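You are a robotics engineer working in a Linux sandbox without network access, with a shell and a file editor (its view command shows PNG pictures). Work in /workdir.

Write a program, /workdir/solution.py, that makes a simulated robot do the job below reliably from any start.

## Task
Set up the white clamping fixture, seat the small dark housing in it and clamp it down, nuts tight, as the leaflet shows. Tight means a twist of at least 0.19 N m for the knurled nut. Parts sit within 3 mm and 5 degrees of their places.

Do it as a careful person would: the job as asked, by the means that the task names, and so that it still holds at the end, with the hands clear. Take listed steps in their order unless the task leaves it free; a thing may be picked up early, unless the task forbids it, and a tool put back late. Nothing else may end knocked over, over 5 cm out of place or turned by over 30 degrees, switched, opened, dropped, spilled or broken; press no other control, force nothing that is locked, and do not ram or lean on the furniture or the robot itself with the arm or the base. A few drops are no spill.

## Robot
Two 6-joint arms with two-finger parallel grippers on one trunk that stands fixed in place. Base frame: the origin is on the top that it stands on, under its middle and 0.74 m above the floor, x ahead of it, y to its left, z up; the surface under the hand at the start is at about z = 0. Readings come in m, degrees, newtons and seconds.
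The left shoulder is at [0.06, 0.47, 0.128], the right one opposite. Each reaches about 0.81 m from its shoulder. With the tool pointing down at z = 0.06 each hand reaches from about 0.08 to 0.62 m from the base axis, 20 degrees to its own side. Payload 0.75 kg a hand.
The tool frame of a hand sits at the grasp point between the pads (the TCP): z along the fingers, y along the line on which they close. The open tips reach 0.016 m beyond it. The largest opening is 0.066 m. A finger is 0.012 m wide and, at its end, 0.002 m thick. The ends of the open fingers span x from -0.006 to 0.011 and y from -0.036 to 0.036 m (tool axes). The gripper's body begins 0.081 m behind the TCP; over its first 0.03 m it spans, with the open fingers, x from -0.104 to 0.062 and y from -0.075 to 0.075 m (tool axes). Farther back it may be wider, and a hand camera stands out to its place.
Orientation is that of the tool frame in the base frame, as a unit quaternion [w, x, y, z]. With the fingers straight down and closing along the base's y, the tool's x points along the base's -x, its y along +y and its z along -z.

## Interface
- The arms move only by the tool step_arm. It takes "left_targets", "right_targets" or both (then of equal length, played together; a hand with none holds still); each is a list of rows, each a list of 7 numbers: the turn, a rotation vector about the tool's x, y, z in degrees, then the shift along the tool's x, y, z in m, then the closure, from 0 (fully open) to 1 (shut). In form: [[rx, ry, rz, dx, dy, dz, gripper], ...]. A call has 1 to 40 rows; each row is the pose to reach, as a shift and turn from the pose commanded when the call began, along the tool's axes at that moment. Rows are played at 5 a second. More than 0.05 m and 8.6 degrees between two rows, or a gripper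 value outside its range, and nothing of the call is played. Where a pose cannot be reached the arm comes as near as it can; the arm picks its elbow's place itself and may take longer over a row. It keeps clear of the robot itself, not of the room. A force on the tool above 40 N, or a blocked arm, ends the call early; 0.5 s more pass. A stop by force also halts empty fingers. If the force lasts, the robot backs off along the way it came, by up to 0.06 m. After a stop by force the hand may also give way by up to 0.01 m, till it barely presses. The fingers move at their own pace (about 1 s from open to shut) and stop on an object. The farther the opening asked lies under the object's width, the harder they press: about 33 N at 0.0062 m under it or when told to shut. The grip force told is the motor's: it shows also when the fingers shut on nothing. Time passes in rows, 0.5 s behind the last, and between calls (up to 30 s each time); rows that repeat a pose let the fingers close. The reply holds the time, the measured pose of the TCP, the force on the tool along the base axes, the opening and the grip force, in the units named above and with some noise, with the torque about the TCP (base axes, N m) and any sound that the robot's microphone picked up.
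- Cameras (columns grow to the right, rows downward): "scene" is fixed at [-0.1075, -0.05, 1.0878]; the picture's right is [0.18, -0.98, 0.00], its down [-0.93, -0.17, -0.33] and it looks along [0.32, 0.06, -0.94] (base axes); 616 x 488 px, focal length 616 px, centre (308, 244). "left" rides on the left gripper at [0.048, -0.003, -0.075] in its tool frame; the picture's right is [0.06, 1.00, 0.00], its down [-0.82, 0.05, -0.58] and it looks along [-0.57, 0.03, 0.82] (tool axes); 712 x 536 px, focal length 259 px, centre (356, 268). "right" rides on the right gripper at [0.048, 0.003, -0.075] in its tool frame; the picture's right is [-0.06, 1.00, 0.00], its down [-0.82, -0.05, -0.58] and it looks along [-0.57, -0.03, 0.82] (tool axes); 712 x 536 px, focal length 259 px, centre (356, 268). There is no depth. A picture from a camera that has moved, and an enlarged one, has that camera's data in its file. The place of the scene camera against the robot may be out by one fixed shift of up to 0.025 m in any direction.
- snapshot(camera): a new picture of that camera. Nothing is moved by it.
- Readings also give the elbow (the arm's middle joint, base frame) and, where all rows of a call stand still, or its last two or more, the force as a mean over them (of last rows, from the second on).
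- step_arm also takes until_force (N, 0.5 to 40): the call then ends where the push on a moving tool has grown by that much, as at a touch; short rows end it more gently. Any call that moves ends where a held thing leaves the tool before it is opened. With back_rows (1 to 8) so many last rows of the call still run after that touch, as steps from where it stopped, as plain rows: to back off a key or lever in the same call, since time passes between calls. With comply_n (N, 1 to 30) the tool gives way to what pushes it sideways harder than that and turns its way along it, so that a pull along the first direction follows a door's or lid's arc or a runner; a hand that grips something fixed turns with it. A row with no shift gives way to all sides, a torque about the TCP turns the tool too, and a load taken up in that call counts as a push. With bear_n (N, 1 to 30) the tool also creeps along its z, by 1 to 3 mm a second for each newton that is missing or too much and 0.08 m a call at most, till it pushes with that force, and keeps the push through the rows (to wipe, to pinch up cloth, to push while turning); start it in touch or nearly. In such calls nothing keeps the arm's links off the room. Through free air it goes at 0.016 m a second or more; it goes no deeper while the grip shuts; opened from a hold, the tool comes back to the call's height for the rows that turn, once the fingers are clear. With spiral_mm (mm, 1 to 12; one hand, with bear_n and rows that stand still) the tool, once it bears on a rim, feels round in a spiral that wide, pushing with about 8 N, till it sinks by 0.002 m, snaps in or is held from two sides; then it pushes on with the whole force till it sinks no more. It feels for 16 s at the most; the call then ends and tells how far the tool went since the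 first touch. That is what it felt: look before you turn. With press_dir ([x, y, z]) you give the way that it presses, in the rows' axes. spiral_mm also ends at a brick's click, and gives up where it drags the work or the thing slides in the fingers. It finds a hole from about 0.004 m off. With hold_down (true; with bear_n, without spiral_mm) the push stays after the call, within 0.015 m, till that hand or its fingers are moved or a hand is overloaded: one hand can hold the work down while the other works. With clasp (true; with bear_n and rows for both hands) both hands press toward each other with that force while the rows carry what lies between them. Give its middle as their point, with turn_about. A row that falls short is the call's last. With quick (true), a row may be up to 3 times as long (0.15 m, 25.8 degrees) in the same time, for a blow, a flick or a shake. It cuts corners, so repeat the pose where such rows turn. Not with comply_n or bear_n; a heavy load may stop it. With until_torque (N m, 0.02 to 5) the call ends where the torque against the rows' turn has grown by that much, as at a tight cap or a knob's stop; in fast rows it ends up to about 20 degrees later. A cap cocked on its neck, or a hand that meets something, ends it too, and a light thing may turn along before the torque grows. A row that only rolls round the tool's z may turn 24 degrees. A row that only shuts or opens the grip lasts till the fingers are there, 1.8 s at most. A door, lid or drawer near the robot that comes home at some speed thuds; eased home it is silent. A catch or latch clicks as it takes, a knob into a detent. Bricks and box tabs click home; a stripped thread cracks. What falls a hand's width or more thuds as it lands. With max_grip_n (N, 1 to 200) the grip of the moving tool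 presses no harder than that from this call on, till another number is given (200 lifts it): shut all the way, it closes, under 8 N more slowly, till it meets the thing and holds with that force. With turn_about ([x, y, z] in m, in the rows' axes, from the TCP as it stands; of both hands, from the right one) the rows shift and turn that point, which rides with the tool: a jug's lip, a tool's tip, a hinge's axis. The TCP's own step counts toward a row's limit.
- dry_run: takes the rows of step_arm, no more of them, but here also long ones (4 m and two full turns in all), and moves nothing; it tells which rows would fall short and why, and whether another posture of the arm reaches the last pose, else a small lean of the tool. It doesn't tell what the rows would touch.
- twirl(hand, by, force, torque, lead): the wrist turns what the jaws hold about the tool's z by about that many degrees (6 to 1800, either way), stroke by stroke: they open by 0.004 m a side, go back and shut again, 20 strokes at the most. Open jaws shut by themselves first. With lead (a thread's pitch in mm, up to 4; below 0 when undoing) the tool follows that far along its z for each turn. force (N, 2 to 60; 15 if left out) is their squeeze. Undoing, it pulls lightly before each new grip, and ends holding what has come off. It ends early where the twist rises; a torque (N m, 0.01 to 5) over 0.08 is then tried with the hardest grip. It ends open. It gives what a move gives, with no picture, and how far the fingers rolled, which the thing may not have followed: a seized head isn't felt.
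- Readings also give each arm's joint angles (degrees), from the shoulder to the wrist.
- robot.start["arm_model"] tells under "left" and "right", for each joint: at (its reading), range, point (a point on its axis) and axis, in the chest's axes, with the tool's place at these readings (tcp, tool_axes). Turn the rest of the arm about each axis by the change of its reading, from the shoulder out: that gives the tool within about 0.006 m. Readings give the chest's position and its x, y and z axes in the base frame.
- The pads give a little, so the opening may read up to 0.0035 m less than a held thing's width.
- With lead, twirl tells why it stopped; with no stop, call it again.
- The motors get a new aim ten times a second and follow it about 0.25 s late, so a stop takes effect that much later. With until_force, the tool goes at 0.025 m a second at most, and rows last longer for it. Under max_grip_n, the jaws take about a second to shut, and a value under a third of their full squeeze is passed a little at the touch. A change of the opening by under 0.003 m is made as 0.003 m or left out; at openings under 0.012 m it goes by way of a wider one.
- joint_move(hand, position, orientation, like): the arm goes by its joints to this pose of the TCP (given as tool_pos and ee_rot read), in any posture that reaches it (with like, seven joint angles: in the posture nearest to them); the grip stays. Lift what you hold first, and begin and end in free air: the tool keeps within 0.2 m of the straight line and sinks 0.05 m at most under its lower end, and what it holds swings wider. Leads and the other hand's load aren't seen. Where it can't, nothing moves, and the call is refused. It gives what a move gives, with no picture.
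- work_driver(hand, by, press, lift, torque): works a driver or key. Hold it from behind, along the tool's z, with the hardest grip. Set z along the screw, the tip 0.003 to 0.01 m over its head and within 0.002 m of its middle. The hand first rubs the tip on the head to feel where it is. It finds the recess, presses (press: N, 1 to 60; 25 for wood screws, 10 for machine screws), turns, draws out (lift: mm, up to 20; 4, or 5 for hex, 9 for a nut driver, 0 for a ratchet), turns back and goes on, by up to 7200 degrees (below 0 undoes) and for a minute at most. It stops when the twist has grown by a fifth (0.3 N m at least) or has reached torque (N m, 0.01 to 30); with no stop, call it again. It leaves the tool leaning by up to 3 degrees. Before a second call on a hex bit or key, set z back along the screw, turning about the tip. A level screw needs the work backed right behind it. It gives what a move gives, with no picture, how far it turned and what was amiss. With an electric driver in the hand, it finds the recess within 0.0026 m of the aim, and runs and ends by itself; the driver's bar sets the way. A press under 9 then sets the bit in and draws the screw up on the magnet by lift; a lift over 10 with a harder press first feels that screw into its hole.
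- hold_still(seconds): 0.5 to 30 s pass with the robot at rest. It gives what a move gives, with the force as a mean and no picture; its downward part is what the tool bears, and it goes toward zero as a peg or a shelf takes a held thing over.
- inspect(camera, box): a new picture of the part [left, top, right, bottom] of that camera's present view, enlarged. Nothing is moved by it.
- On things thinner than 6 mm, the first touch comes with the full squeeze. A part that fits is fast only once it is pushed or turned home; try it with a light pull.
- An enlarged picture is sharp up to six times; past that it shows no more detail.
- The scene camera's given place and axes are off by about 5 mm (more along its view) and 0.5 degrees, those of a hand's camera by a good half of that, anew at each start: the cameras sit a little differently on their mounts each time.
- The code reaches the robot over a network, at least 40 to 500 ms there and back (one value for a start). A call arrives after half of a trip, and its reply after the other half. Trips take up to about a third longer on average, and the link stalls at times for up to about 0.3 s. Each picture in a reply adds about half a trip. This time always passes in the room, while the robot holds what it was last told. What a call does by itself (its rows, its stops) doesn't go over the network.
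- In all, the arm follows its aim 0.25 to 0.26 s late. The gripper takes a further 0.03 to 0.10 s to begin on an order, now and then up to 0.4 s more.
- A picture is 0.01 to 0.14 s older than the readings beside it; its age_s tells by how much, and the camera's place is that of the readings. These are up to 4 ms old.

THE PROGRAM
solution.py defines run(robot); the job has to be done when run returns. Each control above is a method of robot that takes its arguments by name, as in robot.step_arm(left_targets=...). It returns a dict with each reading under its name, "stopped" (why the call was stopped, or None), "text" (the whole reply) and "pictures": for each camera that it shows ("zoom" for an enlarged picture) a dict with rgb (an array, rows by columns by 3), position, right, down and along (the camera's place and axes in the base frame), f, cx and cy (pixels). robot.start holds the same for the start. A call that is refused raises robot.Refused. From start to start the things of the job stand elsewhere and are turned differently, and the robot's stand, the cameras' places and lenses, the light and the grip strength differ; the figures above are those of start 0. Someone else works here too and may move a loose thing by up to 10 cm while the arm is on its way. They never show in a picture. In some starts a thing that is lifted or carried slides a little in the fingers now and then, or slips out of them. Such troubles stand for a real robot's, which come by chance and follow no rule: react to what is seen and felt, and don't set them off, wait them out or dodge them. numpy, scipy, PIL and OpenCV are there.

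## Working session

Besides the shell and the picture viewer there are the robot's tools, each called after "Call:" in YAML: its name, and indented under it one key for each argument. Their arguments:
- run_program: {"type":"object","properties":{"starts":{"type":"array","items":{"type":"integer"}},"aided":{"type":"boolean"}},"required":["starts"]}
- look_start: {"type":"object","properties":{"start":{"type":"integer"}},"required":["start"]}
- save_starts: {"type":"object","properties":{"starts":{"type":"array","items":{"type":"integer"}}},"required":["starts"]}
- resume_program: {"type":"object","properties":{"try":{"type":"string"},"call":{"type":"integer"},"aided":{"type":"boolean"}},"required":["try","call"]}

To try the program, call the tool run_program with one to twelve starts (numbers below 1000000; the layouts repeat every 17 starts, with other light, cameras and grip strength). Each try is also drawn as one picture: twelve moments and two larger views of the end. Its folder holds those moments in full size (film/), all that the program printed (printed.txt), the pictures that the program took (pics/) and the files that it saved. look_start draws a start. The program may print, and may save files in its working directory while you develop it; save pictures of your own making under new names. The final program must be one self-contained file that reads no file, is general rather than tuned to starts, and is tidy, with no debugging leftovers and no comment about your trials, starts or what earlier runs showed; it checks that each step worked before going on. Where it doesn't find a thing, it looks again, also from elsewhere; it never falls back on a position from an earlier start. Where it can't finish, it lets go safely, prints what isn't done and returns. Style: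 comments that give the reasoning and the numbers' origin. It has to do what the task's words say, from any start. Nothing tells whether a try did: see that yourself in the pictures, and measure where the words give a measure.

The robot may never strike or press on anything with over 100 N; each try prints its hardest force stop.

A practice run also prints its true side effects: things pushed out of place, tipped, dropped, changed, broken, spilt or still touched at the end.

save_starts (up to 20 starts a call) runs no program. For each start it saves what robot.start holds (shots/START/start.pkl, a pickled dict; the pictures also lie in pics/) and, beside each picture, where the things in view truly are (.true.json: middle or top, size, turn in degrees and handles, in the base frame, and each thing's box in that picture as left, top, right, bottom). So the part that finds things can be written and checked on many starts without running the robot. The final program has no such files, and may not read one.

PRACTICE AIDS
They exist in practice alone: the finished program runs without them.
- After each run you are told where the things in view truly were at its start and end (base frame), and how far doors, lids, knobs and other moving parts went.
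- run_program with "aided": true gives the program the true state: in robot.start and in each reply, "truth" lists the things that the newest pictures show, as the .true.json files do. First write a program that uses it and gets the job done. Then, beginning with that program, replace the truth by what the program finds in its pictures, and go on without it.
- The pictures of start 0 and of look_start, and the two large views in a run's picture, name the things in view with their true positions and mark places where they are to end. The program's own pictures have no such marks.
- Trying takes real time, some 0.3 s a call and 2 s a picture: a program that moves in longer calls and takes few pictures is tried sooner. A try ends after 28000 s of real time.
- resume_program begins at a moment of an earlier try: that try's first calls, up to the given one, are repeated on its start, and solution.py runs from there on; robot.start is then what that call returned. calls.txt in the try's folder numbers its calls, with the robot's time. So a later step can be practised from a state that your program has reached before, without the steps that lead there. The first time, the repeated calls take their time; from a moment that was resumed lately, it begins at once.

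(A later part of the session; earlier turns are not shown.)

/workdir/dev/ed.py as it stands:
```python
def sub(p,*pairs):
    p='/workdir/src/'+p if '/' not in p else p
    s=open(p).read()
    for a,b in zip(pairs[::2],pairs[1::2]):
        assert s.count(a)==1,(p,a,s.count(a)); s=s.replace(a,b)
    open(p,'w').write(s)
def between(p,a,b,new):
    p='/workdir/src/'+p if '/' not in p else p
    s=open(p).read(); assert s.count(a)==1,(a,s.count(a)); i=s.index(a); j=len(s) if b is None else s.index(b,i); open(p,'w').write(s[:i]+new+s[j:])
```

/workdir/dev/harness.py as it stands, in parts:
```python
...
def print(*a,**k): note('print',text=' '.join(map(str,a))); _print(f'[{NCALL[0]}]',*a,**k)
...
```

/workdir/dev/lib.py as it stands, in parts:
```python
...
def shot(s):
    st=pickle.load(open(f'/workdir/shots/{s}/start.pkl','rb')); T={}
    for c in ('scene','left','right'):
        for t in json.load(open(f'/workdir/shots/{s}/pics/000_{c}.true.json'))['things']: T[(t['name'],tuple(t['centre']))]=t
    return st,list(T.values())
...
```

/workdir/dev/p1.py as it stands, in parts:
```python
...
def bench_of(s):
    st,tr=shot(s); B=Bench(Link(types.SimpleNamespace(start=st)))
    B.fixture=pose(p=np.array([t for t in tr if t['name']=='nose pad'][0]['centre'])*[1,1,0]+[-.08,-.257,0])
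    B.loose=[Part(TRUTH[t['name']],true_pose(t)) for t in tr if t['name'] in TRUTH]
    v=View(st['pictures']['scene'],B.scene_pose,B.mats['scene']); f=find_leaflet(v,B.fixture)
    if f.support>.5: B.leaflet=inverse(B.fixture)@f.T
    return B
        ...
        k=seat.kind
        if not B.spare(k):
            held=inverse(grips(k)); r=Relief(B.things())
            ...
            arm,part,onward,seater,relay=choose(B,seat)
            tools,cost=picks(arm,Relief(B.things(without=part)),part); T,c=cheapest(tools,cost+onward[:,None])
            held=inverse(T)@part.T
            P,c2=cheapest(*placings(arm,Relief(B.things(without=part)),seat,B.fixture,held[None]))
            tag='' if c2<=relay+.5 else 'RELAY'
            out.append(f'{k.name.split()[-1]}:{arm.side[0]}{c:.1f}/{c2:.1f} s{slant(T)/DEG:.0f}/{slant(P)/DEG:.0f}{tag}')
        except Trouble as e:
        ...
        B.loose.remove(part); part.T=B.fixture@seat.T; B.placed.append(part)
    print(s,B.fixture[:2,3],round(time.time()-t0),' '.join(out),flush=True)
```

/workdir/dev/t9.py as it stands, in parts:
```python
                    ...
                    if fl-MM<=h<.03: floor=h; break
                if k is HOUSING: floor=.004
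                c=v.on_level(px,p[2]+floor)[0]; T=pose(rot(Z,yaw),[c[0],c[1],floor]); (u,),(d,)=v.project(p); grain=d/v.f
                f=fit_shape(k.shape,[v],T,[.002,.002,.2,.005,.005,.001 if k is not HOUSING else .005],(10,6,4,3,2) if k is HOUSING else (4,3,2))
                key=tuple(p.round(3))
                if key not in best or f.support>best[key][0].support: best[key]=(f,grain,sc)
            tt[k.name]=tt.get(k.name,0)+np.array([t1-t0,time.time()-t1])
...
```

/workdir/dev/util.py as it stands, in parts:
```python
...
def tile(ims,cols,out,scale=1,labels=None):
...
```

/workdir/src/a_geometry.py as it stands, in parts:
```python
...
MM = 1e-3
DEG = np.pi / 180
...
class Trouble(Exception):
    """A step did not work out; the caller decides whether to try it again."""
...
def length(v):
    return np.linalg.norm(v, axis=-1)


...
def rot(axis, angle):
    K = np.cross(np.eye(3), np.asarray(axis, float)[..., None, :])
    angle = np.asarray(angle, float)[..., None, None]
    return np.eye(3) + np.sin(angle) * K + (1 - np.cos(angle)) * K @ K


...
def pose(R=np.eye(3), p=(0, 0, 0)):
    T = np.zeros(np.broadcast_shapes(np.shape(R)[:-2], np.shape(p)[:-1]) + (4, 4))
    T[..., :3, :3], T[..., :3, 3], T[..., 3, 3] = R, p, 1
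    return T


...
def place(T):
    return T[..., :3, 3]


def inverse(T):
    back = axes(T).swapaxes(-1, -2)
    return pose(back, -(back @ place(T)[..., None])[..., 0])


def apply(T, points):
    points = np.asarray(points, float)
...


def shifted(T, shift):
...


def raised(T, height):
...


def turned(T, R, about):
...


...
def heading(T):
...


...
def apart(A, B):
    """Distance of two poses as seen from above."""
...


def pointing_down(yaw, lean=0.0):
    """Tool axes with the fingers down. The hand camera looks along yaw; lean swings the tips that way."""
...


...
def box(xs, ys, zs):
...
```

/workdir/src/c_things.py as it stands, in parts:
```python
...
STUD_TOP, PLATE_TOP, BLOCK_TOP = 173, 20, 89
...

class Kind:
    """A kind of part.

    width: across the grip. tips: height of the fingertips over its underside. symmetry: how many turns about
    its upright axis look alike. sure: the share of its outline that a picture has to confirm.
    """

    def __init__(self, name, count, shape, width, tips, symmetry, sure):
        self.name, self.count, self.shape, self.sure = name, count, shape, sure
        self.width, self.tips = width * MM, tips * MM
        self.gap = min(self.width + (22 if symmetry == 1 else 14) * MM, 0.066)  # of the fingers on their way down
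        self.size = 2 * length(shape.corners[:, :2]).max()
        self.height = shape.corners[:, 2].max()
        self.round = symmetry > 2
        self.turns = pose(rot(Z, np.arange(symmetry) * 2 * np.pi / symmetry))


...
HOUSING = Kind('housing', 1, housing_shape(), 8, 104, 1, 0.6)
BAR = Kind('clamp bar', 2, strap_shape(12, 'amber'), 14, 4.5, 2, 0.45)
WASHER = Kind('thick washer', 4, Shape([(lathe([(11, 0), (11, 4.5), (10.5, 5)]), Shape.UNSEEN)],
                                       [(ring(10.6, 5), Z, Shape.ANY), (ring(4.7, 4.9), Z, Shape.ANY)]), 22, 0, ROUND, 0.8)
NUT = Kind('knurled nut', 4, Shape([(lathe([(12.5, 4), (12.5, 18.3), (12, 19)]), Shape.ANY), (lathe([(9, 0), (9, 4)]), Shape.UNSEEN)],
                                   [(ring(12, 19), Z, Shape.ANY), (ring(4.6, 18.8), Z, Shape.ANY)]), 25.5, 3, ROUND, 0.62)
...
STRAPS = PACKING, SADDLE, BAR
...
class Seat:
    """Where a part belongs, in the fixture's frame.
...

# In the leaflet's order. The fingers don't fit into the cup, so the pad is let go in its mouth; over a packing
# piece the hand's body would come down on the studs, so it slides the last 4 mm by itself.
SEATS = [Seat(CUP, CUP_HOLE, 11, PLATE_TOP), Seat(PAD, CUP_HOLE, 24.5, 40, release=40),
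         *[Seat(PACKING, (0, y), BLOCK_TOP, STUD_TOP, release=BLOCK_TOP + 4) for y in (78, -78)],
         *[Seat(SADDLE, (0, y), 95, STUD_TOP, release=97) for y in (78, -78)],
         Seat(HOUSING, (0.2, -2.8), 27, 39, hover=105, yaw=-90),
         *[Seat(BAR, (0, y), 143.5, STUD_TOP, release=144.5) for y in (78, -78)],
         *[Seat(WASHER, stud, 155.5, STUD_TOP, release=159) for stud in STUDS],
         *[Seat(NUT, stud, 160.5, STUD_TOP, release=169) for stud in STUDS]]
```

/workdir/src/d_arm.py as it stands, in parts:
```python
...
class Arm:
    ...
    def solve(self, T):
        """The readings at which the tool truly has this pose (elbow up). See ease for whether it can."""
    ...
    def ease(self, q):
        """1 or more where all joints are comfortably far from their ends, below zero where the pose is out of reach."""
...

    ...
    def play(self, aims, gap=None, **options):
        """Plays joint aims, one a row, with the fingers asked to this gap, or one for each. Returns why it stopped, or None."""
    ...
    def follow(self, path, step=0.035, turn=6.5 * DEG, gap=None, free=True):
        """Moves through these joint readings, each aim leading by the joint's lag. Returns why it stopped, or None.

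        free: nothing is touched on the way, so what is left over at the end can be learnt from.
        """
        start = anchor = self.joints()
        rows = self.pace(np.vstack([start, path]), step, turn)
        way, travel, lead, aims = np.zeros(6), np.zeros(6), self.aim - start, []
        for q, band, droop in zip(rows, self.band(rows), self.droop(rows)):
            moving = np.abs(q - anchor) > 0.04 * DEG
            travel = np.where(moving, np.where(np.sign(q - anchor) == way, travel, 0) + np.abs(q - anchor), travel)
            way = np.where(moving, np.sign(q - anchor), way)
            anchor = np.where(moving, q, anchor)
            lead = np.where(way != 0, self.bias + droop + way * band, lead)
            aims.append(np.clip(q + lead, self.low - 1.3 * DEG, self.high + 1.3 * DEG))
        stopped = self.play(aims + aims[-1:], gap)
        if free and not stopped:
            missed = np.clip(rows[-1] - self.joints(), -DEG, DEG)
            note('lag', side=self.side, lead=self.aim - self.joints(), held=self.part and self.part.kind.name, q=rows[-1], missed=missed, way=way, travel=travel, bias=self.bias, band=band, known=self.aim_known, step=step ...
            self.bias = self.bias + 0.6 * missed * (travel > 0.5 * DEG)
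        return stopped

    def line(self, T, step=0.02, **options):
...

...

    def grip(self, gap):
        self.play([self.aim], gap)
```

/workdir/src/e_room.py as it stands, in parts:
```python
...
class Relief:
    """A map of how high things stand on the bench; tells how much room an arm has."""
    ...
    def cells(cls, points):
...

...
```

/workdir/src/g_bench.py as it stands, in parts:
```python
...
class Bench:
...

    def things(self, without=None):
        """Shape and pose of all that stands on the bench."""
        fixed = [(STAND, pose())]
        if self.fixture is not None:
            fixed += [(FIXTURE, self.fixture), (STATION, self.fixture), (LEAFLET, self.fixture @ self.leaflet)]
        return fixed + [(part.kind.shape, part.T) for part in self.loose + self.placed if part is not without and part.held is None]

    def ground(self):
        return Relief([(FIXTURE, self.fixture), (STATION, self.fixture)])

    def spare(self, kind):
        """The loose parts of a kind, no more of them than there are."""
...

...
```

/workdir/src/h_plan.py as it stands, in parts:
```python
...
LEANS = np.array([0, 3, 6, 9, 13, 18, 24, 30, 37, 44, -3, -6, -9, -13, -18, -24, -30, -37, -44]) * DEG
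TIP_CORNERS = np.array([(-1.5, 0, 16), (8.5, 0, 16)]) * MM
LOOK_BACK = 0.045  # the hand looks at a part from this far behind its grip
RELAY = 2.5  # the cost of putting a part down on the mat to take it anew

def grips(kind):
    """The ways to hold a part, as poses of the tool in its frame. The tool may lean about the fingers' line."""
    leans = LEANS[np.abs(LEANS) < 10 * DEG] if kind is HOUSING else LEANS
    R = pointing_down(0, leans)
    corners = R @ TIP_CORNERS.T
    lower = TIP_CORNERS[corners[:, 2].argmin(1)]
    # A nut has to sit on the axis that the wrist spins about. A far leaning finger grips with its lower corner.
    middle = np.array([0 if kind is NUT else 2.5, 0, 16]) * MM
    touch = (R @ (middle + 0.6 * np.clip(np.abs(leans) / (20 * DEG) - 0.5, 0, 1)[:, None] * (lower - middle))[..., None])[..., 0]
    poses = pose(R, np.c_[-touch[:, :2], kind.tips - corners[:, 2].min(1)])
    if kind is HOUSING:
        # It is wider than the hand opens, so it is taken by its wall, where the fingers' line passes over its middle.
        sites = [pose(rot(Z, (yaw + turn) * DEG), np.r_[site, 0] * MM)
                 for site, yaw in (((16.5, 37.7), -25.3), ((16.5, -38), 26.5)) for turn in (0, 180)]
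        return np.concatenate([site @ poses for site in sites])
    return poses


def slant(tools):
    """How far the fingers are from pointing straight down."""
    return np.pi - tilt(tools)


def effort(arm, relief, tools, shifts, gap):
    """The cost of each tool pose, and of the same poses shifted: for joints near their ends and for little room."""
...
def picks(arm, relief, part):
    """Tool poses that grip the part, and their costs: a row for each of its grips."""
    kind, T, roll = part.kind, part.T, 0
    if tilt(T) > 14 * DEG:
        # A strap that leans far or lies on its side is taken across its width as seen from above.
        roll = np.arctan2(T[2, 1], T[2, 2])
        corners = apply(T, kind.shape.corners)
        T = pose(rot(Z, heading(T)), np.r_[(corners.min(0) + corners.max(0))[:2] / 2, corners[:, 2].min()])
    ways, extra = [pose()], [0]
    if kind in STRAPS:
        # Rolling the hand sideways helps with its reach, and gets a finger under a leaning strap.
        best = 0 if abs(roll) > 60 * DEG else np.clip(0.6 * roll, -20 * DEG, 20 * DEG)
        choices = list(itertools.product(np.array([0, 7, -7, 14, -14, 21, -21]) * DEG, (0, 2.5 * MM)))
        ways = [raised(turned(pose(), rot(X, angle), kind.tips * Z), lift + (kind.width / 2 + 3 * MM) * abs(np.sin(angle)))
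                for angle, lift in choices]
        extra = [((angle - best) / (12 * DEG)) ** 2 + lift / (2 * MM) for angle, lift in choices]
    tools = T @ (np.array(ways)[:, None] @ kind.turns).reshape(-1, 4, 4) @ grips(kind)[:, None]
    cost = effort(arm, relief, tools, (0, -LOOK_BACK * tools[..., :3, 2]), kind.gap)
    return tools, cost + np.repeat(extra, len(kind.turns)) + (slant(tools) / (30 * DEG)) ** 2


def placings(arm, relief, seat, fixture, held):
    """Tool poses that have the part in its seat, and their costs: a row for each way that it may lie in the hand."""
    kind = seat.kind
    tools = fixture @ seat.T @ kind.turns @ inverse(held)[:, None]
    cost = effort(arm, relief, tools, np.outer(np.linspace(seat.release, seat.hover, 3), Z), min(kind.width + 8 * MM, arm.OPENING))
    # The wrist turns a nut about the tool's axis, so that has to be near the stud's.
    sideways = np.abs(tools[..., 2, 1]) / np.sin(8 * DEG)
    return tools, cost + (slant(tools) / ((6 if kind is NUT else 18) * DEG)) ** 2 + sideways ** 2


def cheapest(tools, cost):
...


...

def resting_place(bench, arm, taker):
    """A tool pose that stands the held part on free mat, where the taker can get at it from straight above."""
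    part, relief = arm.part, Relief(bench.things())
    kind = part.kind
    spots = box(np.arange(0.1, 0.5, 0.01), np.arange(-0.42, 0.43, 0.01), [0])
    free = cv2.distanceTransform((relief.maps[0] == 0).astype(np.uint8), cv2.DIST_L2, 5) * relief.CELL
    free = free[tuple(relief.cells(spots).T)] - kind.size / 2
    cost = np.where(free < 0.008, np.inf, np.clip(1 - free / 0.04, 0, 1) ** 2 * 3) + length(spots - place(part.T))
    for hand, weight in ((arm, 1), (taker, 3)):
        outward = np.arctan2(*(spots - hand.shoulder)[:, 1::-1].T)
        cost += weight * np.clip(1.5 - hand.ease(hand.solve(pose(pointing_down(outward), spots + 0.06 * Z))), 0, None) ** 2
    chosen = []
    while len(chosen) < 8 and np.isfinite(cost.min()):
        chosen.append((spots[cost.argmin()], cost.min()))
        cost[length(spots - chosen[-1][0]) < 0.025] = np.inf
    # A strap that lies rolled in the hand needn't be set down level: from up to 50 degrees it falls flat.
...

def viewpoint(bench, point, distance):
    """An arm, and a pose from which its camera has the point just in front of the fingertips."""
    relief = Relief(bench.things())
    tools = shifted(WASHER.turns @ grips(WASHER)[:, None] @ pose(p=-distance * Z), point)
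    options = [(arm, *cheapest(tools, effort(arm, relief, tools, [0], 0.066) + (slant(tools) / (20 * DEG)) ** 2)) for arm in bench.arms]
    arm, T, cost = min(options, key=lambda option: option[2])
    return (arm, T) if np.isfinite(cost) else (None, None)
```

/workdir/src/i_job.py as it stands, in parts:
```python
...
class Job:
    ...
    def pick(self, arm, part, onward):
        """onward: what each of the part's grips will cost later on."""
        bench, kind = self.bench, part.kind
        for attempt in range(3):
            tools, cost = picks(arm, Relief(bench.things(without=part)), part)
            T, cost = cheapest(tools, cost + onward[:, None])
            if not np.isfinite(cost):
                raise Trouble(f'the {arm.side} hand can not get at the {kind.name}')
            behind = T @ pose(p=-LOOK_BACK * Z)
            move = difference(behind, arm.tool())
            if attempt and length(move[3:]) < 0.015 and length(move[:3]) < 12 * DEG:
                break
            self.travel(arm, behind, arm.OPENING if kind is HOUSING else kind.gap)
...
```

```bash
cd /workdir/dev; cp -r ../src ../old/src_016; cat > e2.py <<'E'
from ed import *
# arm: slacken the aims at the end of a move
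sub('d_arm.py',"""        stopped = self.play(aims + aims[-1:], gap)
""","""        # An aim that stays ahead makes its joint creep on, so most of that lead is taken back on arrival.
        stopped = self.play(aims + [aims[-1], aims[-1] - 0.7 * way * band], gap)
""",
"""    def grip(self, gap):
        self.play([self.aim], gap)
""","""    def grip(self, gap):
        return self.play([self.aim], gap)
""")
sub('c_things.py',"""        self.height = shape.corners[:, 2].max()
""","""        self.foot = length(shape.corners[shape.corners[:, 2] <= LOW, :2]).max()
        self.height = shape.corners[:, 2].max()
""",
"""class Kind:
""","""LOW = 0.045  # the housing's bowl spreads out above this height; all other parts are lower


class Kind:
""",
"Seat(NUT, stud, 160.5, STUD_TOP, release=169)","Seat(NUT, stud, 160, STUD_TOP, release=167)",
"""# In the leaflet's order.""","""THREAD_START, THREAD_LEAD = 168.3 * MM, 1.25 * MM  # a nut slides this far down its M8 stud without being turned

# In the leaflet's order.""")
between('h_plan.py',"def grips(kind):","def slant(tools):",'''def grips(kind):
    """The ways to hold a part, as poses of the tool in its frame. The tool may lean about the fingers' line."""
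    leans = LEANS[np.abs(LEANS) < 20 * DEG] if kind is HOUSING else LEANS
    R = pointing_down(0, leans)
    corners = R @ TIP_CORNERS.T
    lower = TIP_CORNERS[corners[:, 2].argmin(1)]
    # A far leaning finger grips with its lower corner.
    middle = np.array([2.5, 0, 16]) * MM
    touch = (R @ (middle + 0.6 * np.clip(np.abs(leans) / (20 * DEG) - 0.5, 0, 1)[:, None] * (lower - middle))[..., None])[..., 0]
    poses = pose(R, np.c_[-touch[:, :2], kind.tips - corners[:, 2].min(1)])
    if kind is HOUSING:
        # It is wider than the hand opens, so it is taken by its wall, where the fingers' line passes over its middle.
        # The fingers follow the wall's slope; else the housing would swing by that much as it is lifted.
        sites = [pose(rot(Z, yaw * DEG), np.r_[site, 0] * MM) @ turned(pose(rot(Z, turn)), rot(X, slope * DEG), 0.112 * Z)
                 for site, yaw, slope in (((16.5, 37.7), -25.3, -11.5), ((16.5, -38), 26.5, 7.5)) for turn in (0, np.pi)]
        return np.concatenate([site @ poses for site in sites])
    return poses


''')
sub('h_plan.py',"""    # The wrist turns a nut about the tool's axis, so that has to be near the stud's.
    sideways = np.abs(tools[..., 2, 1]) / np.sin(8 * DEG)
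    return tools, cost + (slant(tools) / ((6 if kind is NUT else 18) * DEG)) ** 2 + sideways ** 2
""","""    sideways = 0 if kind is HOUSING else np.abs(tools[..., 2, 1]) / np.sin(8 * DEG)
    return tools, cost + (slant(tools) / (18 * DEG)) ** 2 + sideways ** 2


def over_nut(bench, nut):
    \"\"\"An arm, and its most upright pose with the fingers round a nut; the wrist turns the nut about the tool's axis.\"\"\"
    relief, middle, options = Relief(bench.things(without=nut)), apply(nut.T, 0.014 * Z), []
    for arm in bench.arms:
        R = pointing_down(np.arctan2(*(middle - arm.shoulder)[1::-1]), np.arange(0, 16) * DEG)
        tools = pose(R, middle - 0.008 * R[..., 2])
        cost = effort(arm, relief, tools, (0, -0.012 * Z), NUT.gap) + (slant(tools) / (4 * DEG)) ** 2
        options.append((arm, *cheapest(tools, cost)))
    arm, T, cost = min(options, key=lambda option: option[2])
    if not np.isfinite(cost):
        raise Trouble('no hand gets at a nut from above')
    return arm, T
""",
"""    free = cv2.distanceTransform((relief.maps[0] == 0).astype(np.uint8), cv2.DIST_L2, 5) * relief.CELL
    free = free[tuple(relief.cells(spots).T)] - kind.size / 2
""","""    free = np.min([cv2.distanceTransform((relief.maps[0] <= level).astype(np.uint8), cv2.DIST_L2, 5) * relief.CELL - radius
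                   for level, radius in ((0, kind.foot), (LOW - 0.01, kind.size / 2))], 0)[tuple(relief.cells(spots).T)]
""")
E
python e2.py; python p1.py 13 3 11 16 1 9 | cut -c1-420
```

```text
13 [0.37  0.038] 6 cup:l1.5/1.2 s13/13 pad:l1.0/0.8 s13/13 piece:l0.4/0.3 s0/0 piece:l3.1/inf s6/6RELAY saddle:l0.4/0.4 s3/3 saddle:l3.1/inf s0/0RELAY housing:r1.1/0.9 s12/12 bar:l0.2/0.1 s0/0 bar:r0.5/0.4 s6/6 washer:l0.2/0.2 s3/3 washer:l0.2/0.1 s0/0 washer:l2.9/2.0 s24/24 washer:l1.8/1.1 s18/18 nut:l0.2/0.1 s0/0 nut:l0.4/0.1 s0/0 nut:l2.9/2.1 s24/24 nut:none(0.1)
3 [ 0.37  -0.062] 6 cup:l1.9/1.6 s13/13 pad:l1.2/1.0 s13/13 piece:l1.6/1.4 s13/13 piece:l3.2/inf s0/0RELAY saddle:l1.5/1.3 s9/9 saddle:l3.3/inf s7/7RELAY housing:r0.4/0.3 s8/8 bar:l1.3/1.1 s13/13 bar:r0.4/0.1 s0/0 washer:l0.9/0.7 s13/13 washer:l0.3/0.3 s6/6 washer:l2.6/inf s0/0RELAY washer:l3.7/inf s13/13RELAY nut:r1.9/1.5 s18/18 nut:r0.9/0.7 s13/13 nut:r0.1/0.1 s0/0 nut:none(0.1)
11 [ 0.37  -0.062] 5 cup:l1.8/1.6 s13/13 pad:l1.2/1.0 s13/13 piece:l1.6/1.4 s13/13 piece:l3.3/inf s7/7RELAY saddle:l2.3/1.6 s18/18 saddle:l5.3/inf s44/44RELAY housing:r0.5/0.4 s8/8 bar:r3.3/2.6 s24/24 bar:r0.3/0.2 s0/0 washer:l1.1/0.7 s13/13 washer:r0.8/0.7 s13/13 washer:l3.0/inf s18/18RELAY washer:l4.2/5.3 s37/37RELAY nut:l1.0/0.7 s13/13 nut:r0.8/0.6 s13/13 nut:r0.1/0.1 s0/0 nut:none(0.1)
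16 [ 0.37  -0.062] 6 cup:l1.8/1.6 s13/13 pad:l1.2/1.0 s13/13 piece:l1.9/1.4 s13/13 piece:l4.5/inf s9/9RELAY saddle:l1.4/1.3 s9/9 saddle:l4.4/inf s31/31RELAY housing:r0.4/0.3 s8/8 bar:l2.8/inf s15/15RELAY bar:r0.2/0.2 s0/0 washer:l0.9/0.7 s13/13 washer:l0.3/0.3 s6/6 washer:l2.6/inf s0/0RELAY washer:l2.6/inf s0/0RELAY nut:l1.1/0.9 s13/13 nut:r0.8/0.6 s13/13 nut:l4.1/inf s24/24RELAY nut:none(0.1)
1 [ 0.27  -0.162] 5 cup:l3.6/inf s13/13RELAY pad:r1.8/1.4 s18/18 piece:r0.5/0.3 s0/0 piece:r0.7/2.4 s7/7 saddle:l2.8/inf s0/0RELAY saddle:l8.0/inf s46/46RELAY housing:r0.5/0.3 s8/8 bar:r6.2/inf s39/39RELAY clamp bar:FAIL washer:r0.4/0.2 s6/6 washer:r1.2/0.4 s9/9 washer:r1.7/1.1 s18/18 washer:l3.5/inf s24/24RELAY nut:r0.7/0.1 s3/3 nut:l1.7/1.3 s18/18 nut:r6.2/6.1 s44/44RELAY nut:none(0.1)
9 [ 0.37  -0.162] 6 cup:r2.5/1.5 s18/18 pad:l3.1/inf s0/0RELAY piece:r0.4/0.3 s0/0 piece:r0.8/4.0 s8/8RELAY saddle:r3.4/inf s14/14RELAY vee saddle:FAIL housing:r0.5/0.3 s8/8 bar:r0.2/0.1 s0/0 bar:r0.2/0.1 s0/0 washer:r0.4/0.1 s0/0 washer:r2.2/1.1 s18/18 washer:l2.6/inf s0/0RELAY washer:l3.7/inf s30/30RELAY nut:r0.2/0.1 s0/0 nut:r0.6/0.4 s9/9 nut:r1.5/1.1 s18/18 nut:none(0.1)
```

```bash
cd /workdir/dev; cat > t20.py <<'E'
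from p1 import *
for s in (9,1):
    B=bench_of(s); print(s,B.leaflet[:3,3],heading(B.leaflet)/DEG)
    for p in B.loose: print('  ',p.kind.name,(place(p.T)/MM).round(),round(heading(p.T)/DEG))
st,_=shot(9); st1,_=shot(1)
tile([cv2.resize(s['pictures']['scene']['rgb'],None,fx=1.3,fy=1.3,interpolation=cv2.INTER_CUBIC) for s in (st,st1)],2,'/workdir/tmp/a.png')
E
python t20.py
```

```text
9 [ 0.134  0.137 -0.001] -1.8238781304334921
   locating cup [170. 121.   1.] -166
   nose pad [450.  95.  22.] -90
   housing [ 359. -322.    8.] 0
   packing piece [316.  35.   7.] 6
   vee saddle [ 458. -200.    0.] 78
   clamp bar [ 233. -218.    0.] 68
   packing piece [296.  82.   5.] 2
   vee saddle [304. -17.   0.] 19
   clamp bar [ 194. -113.    0.] -13
   thick washer [265. -83.   0.] 110
   thick washer [ 54. 168.   0.] 121
   thick washer [252. 174.   0.] -110
   thick washer [314. 134.   0.] 58
   knurled nut [ 116. -103.    1.] -35
   knurled nut [  99. -344.    1.] 139
   knurled nut [ 283. -411.    1.] -121
1 [ 0.139  0.158 -0.   ] -3.8195308950984295
   locating cup [113. 151.   1.] 89
   nose pad [350.  95.  22.] -90
   housing [ 259. -322.    8.] 0
   packing piece [250.  19.   8.] -15
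   vee saddle [236. 236.   0.] -167
   clamp bar [ 373. -186.    0.] 91
   packing piece [243.  85.   8.] 3
   vee saddle [ 25. 120.   0.] -116
   clamp bar [  -2. -338.    0.] 7
   thick washer [101.  58.   0.] 10
   thick washer [248. 144.   0.] 126
   thick washer [ 121. -219.    0.] -73
   thick washer [151. -91.   0.] -44
   knurled nut [   5. -129.    1.] 161
   knurled nut [359. 197.   1.] -126
   knurled nut [ 152. -159.    1.] 44
```

View /workdir/tmp/a.png

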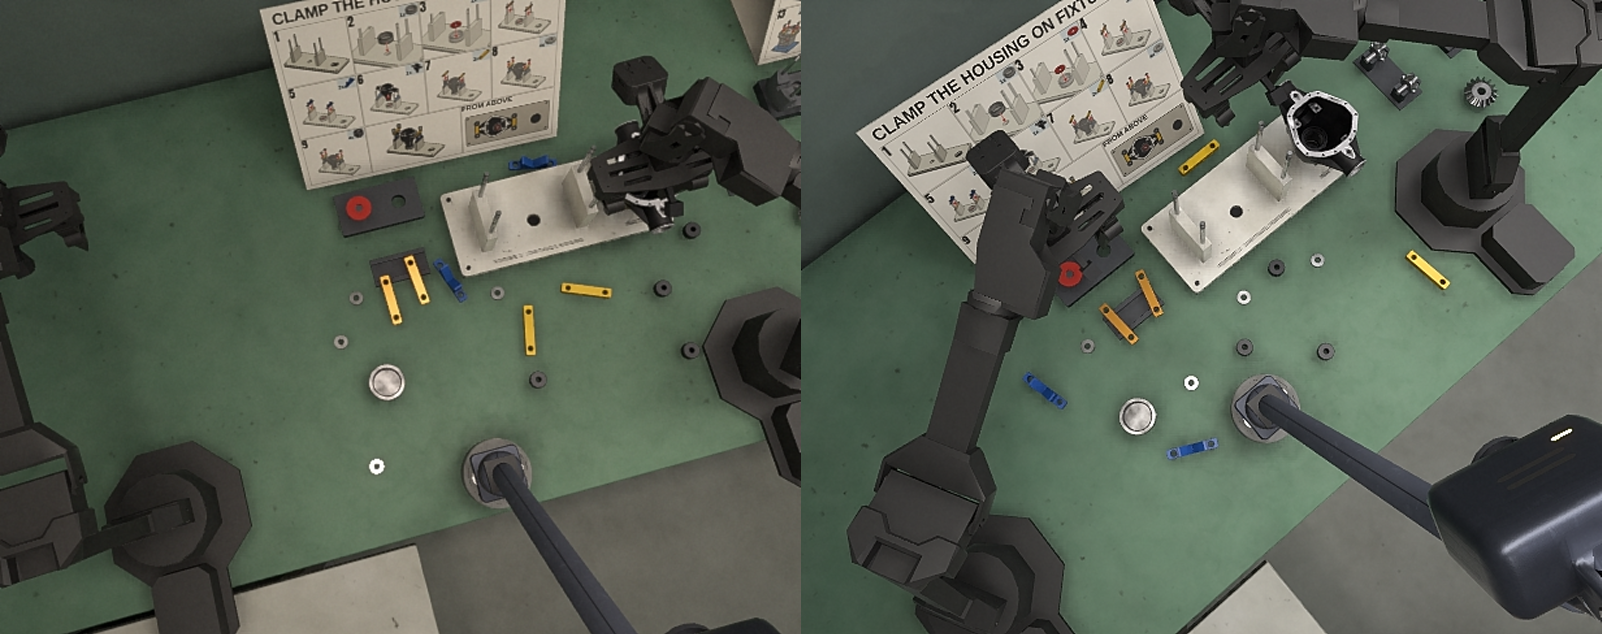

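```bash
cd /workdir/dev; cat > e3.py <<'E'
from ed import *
sub('h_plan.py',"""    tools = T @ (np.array(ways)[:, None] @ kind.turns).reshape(-1, 4, 4) @ grips(kind)[:, None]
    cost = effort(arm, relief, tools, (0, -LOOK_BACK * tools[..., :3, 2]), kind.gap)
    return tools, cost + np.repeat(extra, len(kind.turns)) + (slant(tools) / (30 * DEG)) ** 2
""","""    ways, extra = (np.array(ways)[:, None] @ kind.turns).reshape(-1, 4, 4), np.repeat(extra, len(kind.turns))
    # In a tight spot the hand may come down off the part's middle: across it, or along a strap.
    offsets = [(0, 0, 0)] + [(along, across, 0) for along in ((0, 0.014, -0.014) if kind in STRAPS else [0])
                             for across in ((0, 3.5 * MM, -3.5 * MM) if kind is not HOUSING else [0])][1:]
    all_tools, costs = [], []
    for offset in offsets:
        tools = T @ ways @ shifted(grips(kind), offset)[:, None]
        cost = effort(arm, relief, tools, (0, -LOOK_BACK * tools[..., :3, 2]), kind.gap)
        all_tools.append(tools)
        costs.append(cost + extra + (slant(tools) / (30 * DEG)) ** 2 + np.count_nonzero(offset))
        if costs[0].min() < 2 or arm.ease(arm.solve(tools)).max() < 0:
            break
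    return np.concatenate(all_tools, 1), np.concatenate(costs, 1)
""")
between('h_plan.py',"def resting_place(","def viewpoint(",'''def hemmed_in(bench):
    """Of the parts that come after the housing, those that will be much harder to get at once it is seated."""
    housing, found = bench.spare(HOUSING), []
    for part in [part for kind in (BAR, WASHER, NUT) for part in bench.spare(kind) if apart(part.T, bench.fixture) < 0.22]:
        now = Relief(bench.things(without=[part]))
        then = Relief(bench.things(without=[part] + housing) + bench.to_come())
        cost, arm = min(((picks(arm, now, part)[1].min(), arm) for arm in bench.arms), key=lambda option: option[0])
        if min(picks(arm, then, part)[1].min() for arm in bench.arms) > cost + RELAY:
            found.append((arm, part))
    return found


def resting_place(bench, arm, taker):
    """A tool pose that stands the held part on free mat, where the taker can get at it from straight above."""
    part, relief, later = arm.part, Relief(bench.things()), Relief(bench.things() + bench.to_come())
    kind = part.kind
    spots = box(np.arange(0.1, 0.5, 0.01), np.arange(-0.42, 0.43, 0.01), [0])
    from_any, from_tall = (cv2.distanceTransform((later.maps[0] <= level).astype(np.uint8), cv2.DIST_L2, 5)[tuple(later.cells(spots).T)]
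                           * later.CELL for level in (0, LOW - 0.01))
    free = np.minimum(from_any - kind.foot, from_tall - kind.size / 2)
    cost = np.where(free < 0.008, np.inf, 3 * np.clip(1 - free / 0.04, 0, 1) ** 2 + 2 * np.clip(1.5 - from_tall / 0.08, 0, 1) ** 2)
    cost += length(spots - place(part.T))
    for hand, weight in ((arm, 1), (taker, 3)):
        outward = np.arctan2(*(spots - hand.shoulder)[:, 1::-1].T)
        cost += weight * np.clip(1.5 - hand.ease(hand.solve(pose(pointing_down(outward), spots + 0.06 * Z))), 0, None) ** 2
    chosen = []
    while len(chosen) < 10 and np.isfinite(cost.min()):
        chosen.append((spots[cost.argmin()], cost.min()))
        cost[length(spots - chosen[-1][0]) < 0.025] = np.inf
    # A strap that lies rolled in the hand needn't be set down level: from up to 50 degrees it falls flat.
    rolls = np.array([0, 15, -15, 30, -30, 42, -42, 50, -50] if kind in STRAPS else [0]) * DEG
    yaws = pose(rot(Z, np.arange(0, 360, 15) * DEG))
    tools = yaws @ pose(rot(X, rolls))[:, None] @ inverse(part.held)
    lowest = np.vstack([apply(part.held, kind.shape.corners), *[TIP_CORNERS + k * arm.gap / 2 * Y for k in (1, -1)]])
    tools = raised(tools, -apply(tools, lowest)[..., 2].min(-1))
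    extra = (rolls[:, None] / (25 * DEG)) ** 2 + (tools[..., 2, 1] / np.sin(25 * DEG)) ** 2
    upright = grips(kind)[slant(grips(kind)) < (12.5 if kind is HOUSING else 1) * DEG]
    takes = yaws[:, None] @ (kind.turns[::6 if kind.round else 1, None] @ upright).reshape(-1, 4, 4)
    options = []
    for spot, cost in chosen:
        there = shifted(tools, spot)
        cost = cost + extra + np.minimum(effort(taker, later, shifted(takes, spot), (0, 0.03 * Z), kind.gap).min(1), 5)
        options.append(cheapest(there, cost + effort(arm, relief, there, (0, 0.03 * Z), kind.gap - 4 * MM)))
    T, cost = min(options, key=lambda option: option[1], default=(None, np.inf))
    if not np.isfinite(cost):
        raise Trouble(f'no place to put the {kind.name} down')
    return T


''')
sub('h_plan.py',"Relief(bench.things(without=part))","Relief(bench.things(without=[part]))","without=nut)","without=[nut])")
sub('g_bench.py',"def things(self, without=None):","def things(self, without=()):","if part is not without and part.held is None]","if part not in without and part.held is None]",
"""    def ground(self):""","""    def to_come(self):
        \"\"\"The housing in its seat, which will stand in the hands' way more than any other part.\"\"\"
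        return [(HOUSING.shape, self.fixture @ seat.T) for seat in SEATS if seat.kind is HOUSING]

    def ground(self):""")
sub('i_job.py',"things(without=part)","things(without=[part])")
sub('/workdir/dev/p1.py',"picks(arm,Relief(B.things(without=part))","picks(arm,Relief(B.things(without=[part]))","placings(arm,Relief(B.things(without=part))","placings(arm,Relief(B.things(without=[part]))",
"""        if not B.spare(k):""","""        if k is HOUSING:
            for arm,part in hemmed_in(B):
                tools,cost=picks(arm,Relief(B.things(without=[part])),part); T,c=cheapest(tools,cost); arm.part=part; part.held=inverse(T)@part.T
                part.T=resting_place(B,arm,arm)@part.held; arm.part=part.held=None; out.append(f'MOVE {part.kind.name} {c:.1f} to {place(part.T)[:2]}')
        if not B.spare(k):""",
"""            tag='' if c2<=relay+.5 else 'RELAY'
""","""            tag=''
            if c2>relay+.5:
                arm.part=part; part.held=held
                try:
                    part.T=resting_place(B,arm,seater)@held; part.T=pose(rot(Z,heading(part.T)),place(part.T)*(1,1,0)); arm.part=part.held=None
                    tag=f'R{place(part.T)[:2].round(2)}{picks(seater,Relief(B.things(without=[part])),part)[1].min():.1f}'
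                except Trouble: tag='NOREST'
                arm.part=part.held=None
""",
"""    print(s,B.fixture""","""    for p in B.placed[-4:]:
        a,T=over_nut(B,p); out.append(f'{a.side[0]}{slant(T)/DEG:.0f}')
    print(s,B.fixture""")
E
python e3.py; python p1.py 1 9 0 2 4 5 6 7 8 10 12 14 15 | cut -c1-620
```

```text
1 [ 0.27  -0.162] 8 cup:l3.6/inf s13/13NOREST pad:r1.8/1.4 s18/18 piece:r0.5/0.3 s0/0 piece:r0.7/2.4 s7/7 saddle:l2.8/inf s0/0NOREST saddle:l8.0/inf s46/46NOREST MOVE clamp bar 0.7 to [ 0.46 -0.34] housing:r0.5/0.3 s8/8 bar:r0.1/0.1 s0/0 bar:r6.1/9.5 s39/39R[ 0.42 -0.34]0.0 washer:r0.4/0.2 s6/6 washer:r1.2/0.4 s9/9 washer:r1.7/1.1 s18/18 washer:l3.5/inf s24/24R[0.29 0.03]0.1 nut:r0.7/0.1 s3/3 nut:l1.7/1.3 s18/18 nut:r6.2/6.1 s44/44R[ 0.46 -0.34]0.0 nut:none(0.1) r0 r0 r0 r0
9 [ 0.37  -0.162] 10 cup:r2.5/1.5 s18/18 pad:l3.1/inf s0/0R[0.24 0.01]0.0 piece:r0.4/0.3 s0/0 piece:r0.8/4.0 s8/8R[ 0.14 -0.27]0.0 saddle:r2.4/inf s7/7R[0.25 0.01]0.0 saddle:r4.0/1.5 s0/0 housing:r0.5/0.3 s8/8 bar:r0.2/0.1 s0/0 bar:r0.2/0.1 s0/0 washer:r0.4/0.1 s0/0 washer:r2.2/1.1 s18/18 washer:l2.6/inf s0/0R[0.27 0.04]0.0 washer:l3.7/inf s30/30R[0.26 0.03]0.0 nut:r0.2/0.1 s0/0 nut:r0.6/0.4 s9/9 nut:r1.5/1.1 s18/18 nut:none(0.1) r0 r0 r0 r0
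0 [ 0.32  -0.162] 9 cup:l3.3/inf s0/0R[0.23 0.04]0.0 pad:l3.1/inf s0/0R[0.24 0.03]0.0 piece:r0.6/0.3 s3/3 piece:r2.7/4.0 s8/8R[ 0.15 -0.24]0.0 saddle:l2.9/inf s0/0R[0.22 0.05]0.1 saddle:l4.6/inf s17/17R[0.22 0.05]0.1 housing:r0.5/0.3 s8/8 bar:r0.1/0.1 s0/0 bar:r1.0/1.3 s11/11 washer:r0.2/0.1 s0/0 washer:r2.3/1.1 s18/18 washer:l2.6/inf s3/3R[0.24 0.02]0.0 washer:r4.4/4.3 s37/37R[ 0.15 -0.25]0.0 nut:r0.2/0.1 s3/3 nut:r0.4/0.1 s0/0 nut:l4.1/inf s37/37R[0.24 0.03]0.0 nut:none(0.1) r0 r0 r0 r0
2 [ 0.37  -0.162] 10 cup:r0.9/0.8 s9/9 pad:l3.2/inf s3/3R[0.26 0.03]0.0 piece:r2.5/0.3 s3/3 piece:l2.8/inf s0/0R[0.25 0.02]0.0 saddle:l2.9/inf s0/0R[0.25 0.02]0.0 saddle:l4.4/inf s31/31R[0.25 0.02]0.0 housing:r0.5/0.3 s8/8 bar:r0.2/0.1 s0/0 bar:r0.3/0.1 s0/0 washer:r0.1/0.1 s0/0 washer:l2.7/inf s6/6R[0.27 0.04]0.0 washer:l2.8/inf s3/3R[0.27 0.04]0.0 washer:r4.2/4.3 s37/37R[ 0.18 -0.18]0.0 nut:r0.4/0.1 s0/0 nut:r1.1/0.6 s13/13 nut:l2.6/inf s0/0R[0.27 0.04]0.0 nut:none(0.1) r0 r0 r0 r0
4 [ 0.37  -0.112] 11 cup:r1.3/1.1 s13/13 pad:l3.2/inf s0/0R[ 0.24 -0.03]0.0 piece:r2.3/inf s15/15R[ 0.16 -0.31]0.0 piece:l2.8/inf s0/0R[ 0.23 -0.04]0.0 saddle:r1.4/3.1 s9/9 saddle:l3.0/inf s0/0R[ 0.23 -0.04]0.0 housing:r0.5/0.3 s8/8 bar:r0.6/0.4 s9/9 bar:r1.0/1.1 s8/8 washer:r0.6/0.5 s9/9 washer:r1.0/0.7 s13/13 washer:l2.7/inf s0/0R[0.26 0.05]0.0 washer:l3.0/inf s6/6R[0.26 0.05]0.0 nut:r2.5/0.7 s13/13 nut:l1.5/1.2 s18/18 nut:l3.6/inf s30/30R[0.26 0.05]0.0 nut:none(0.1) r13 r0 r0 r0
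5 [ 0.37  -0.112] 9 cup:l3.5/inf s0/0NOREST pad:l3.1/inf s0/0R[0.28 0.04]0.1 piece:r1.9/4.2 s9/9R[ 0.23 -0.39]0.1 piece:l3.3/inf s7/7R[ 0.19 -0.12]0.1 saddle:l3.1/inf s0/0R[ 0.19 -0.12]0.1 saddle:l3.2/inf s13/13R[ 0.19 -0.12]0.0 housing:r0.5/0.4 s8/8 bar:r0.7/0.5 s6/6 bar:r1.3/1.1 s7/7 washer:r0.5/0.4 s9/9 washer:r0.2/0.1 s3/3 washer:l2.6/inf s0/0R[0.26 0.05]0.0 washer:l2.6/inf s0/0R[0.26 0.05]0.0 nut:r1.0/0.6 s13/13 nut:r0.6/0.1 s3/3 nut:r2.4/0.6 s13/13 nut:none(0.1) r13 r0 r0 r0
6 [ 0.32  -0.112] 10 cup:l2.6/2.2 s18/18 pad:l2.3/1.9 s18/18 piece:r1.7/4.2 s9/9R[ 0.49 -0.36]0.0 piece:r5.7/inf s19/19R[ 0.49 -0.36]0.0 saddle:l2.9/inf s0/0NOREST saddle:r3.4/inf s17/17R[ 0.49 -0.36]0.0 housing:r0.5/0.4 s8/8 bar:r0.8/0.6 s9/9 bar:r1.3/1.3 s11/11 washer:r0.6/0.3 s0/0 washer:r0.6/0.2 s6/6 washer:l2.9/inf s13/13R[0.24 0.05]0.0 washer:l4.9/inf s37/37R[0.24 0.05]0.0 nut:r0.1/0.1 s3/3 nut:l0.7/0.6 s9/9 nut:r1.5/0.6 s13/13 nut:none(0.1) r0 r0 r0 r0Traceback (most recent call last):
  File "/workdir/dev/p1.py", line 40, in <module>
    a,T=over_nut(B,p); out.append(f'{a.side[0]}{slant(T)/DEG:.0f}')
        ~~~~~~~~^^^^^
  File "/workdir/src/h_plan.py", line 98, in over_nut
    raise Trouble('no hand gets at a nut from above')
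lib.Trouble: no hand gets at a nut from above
```

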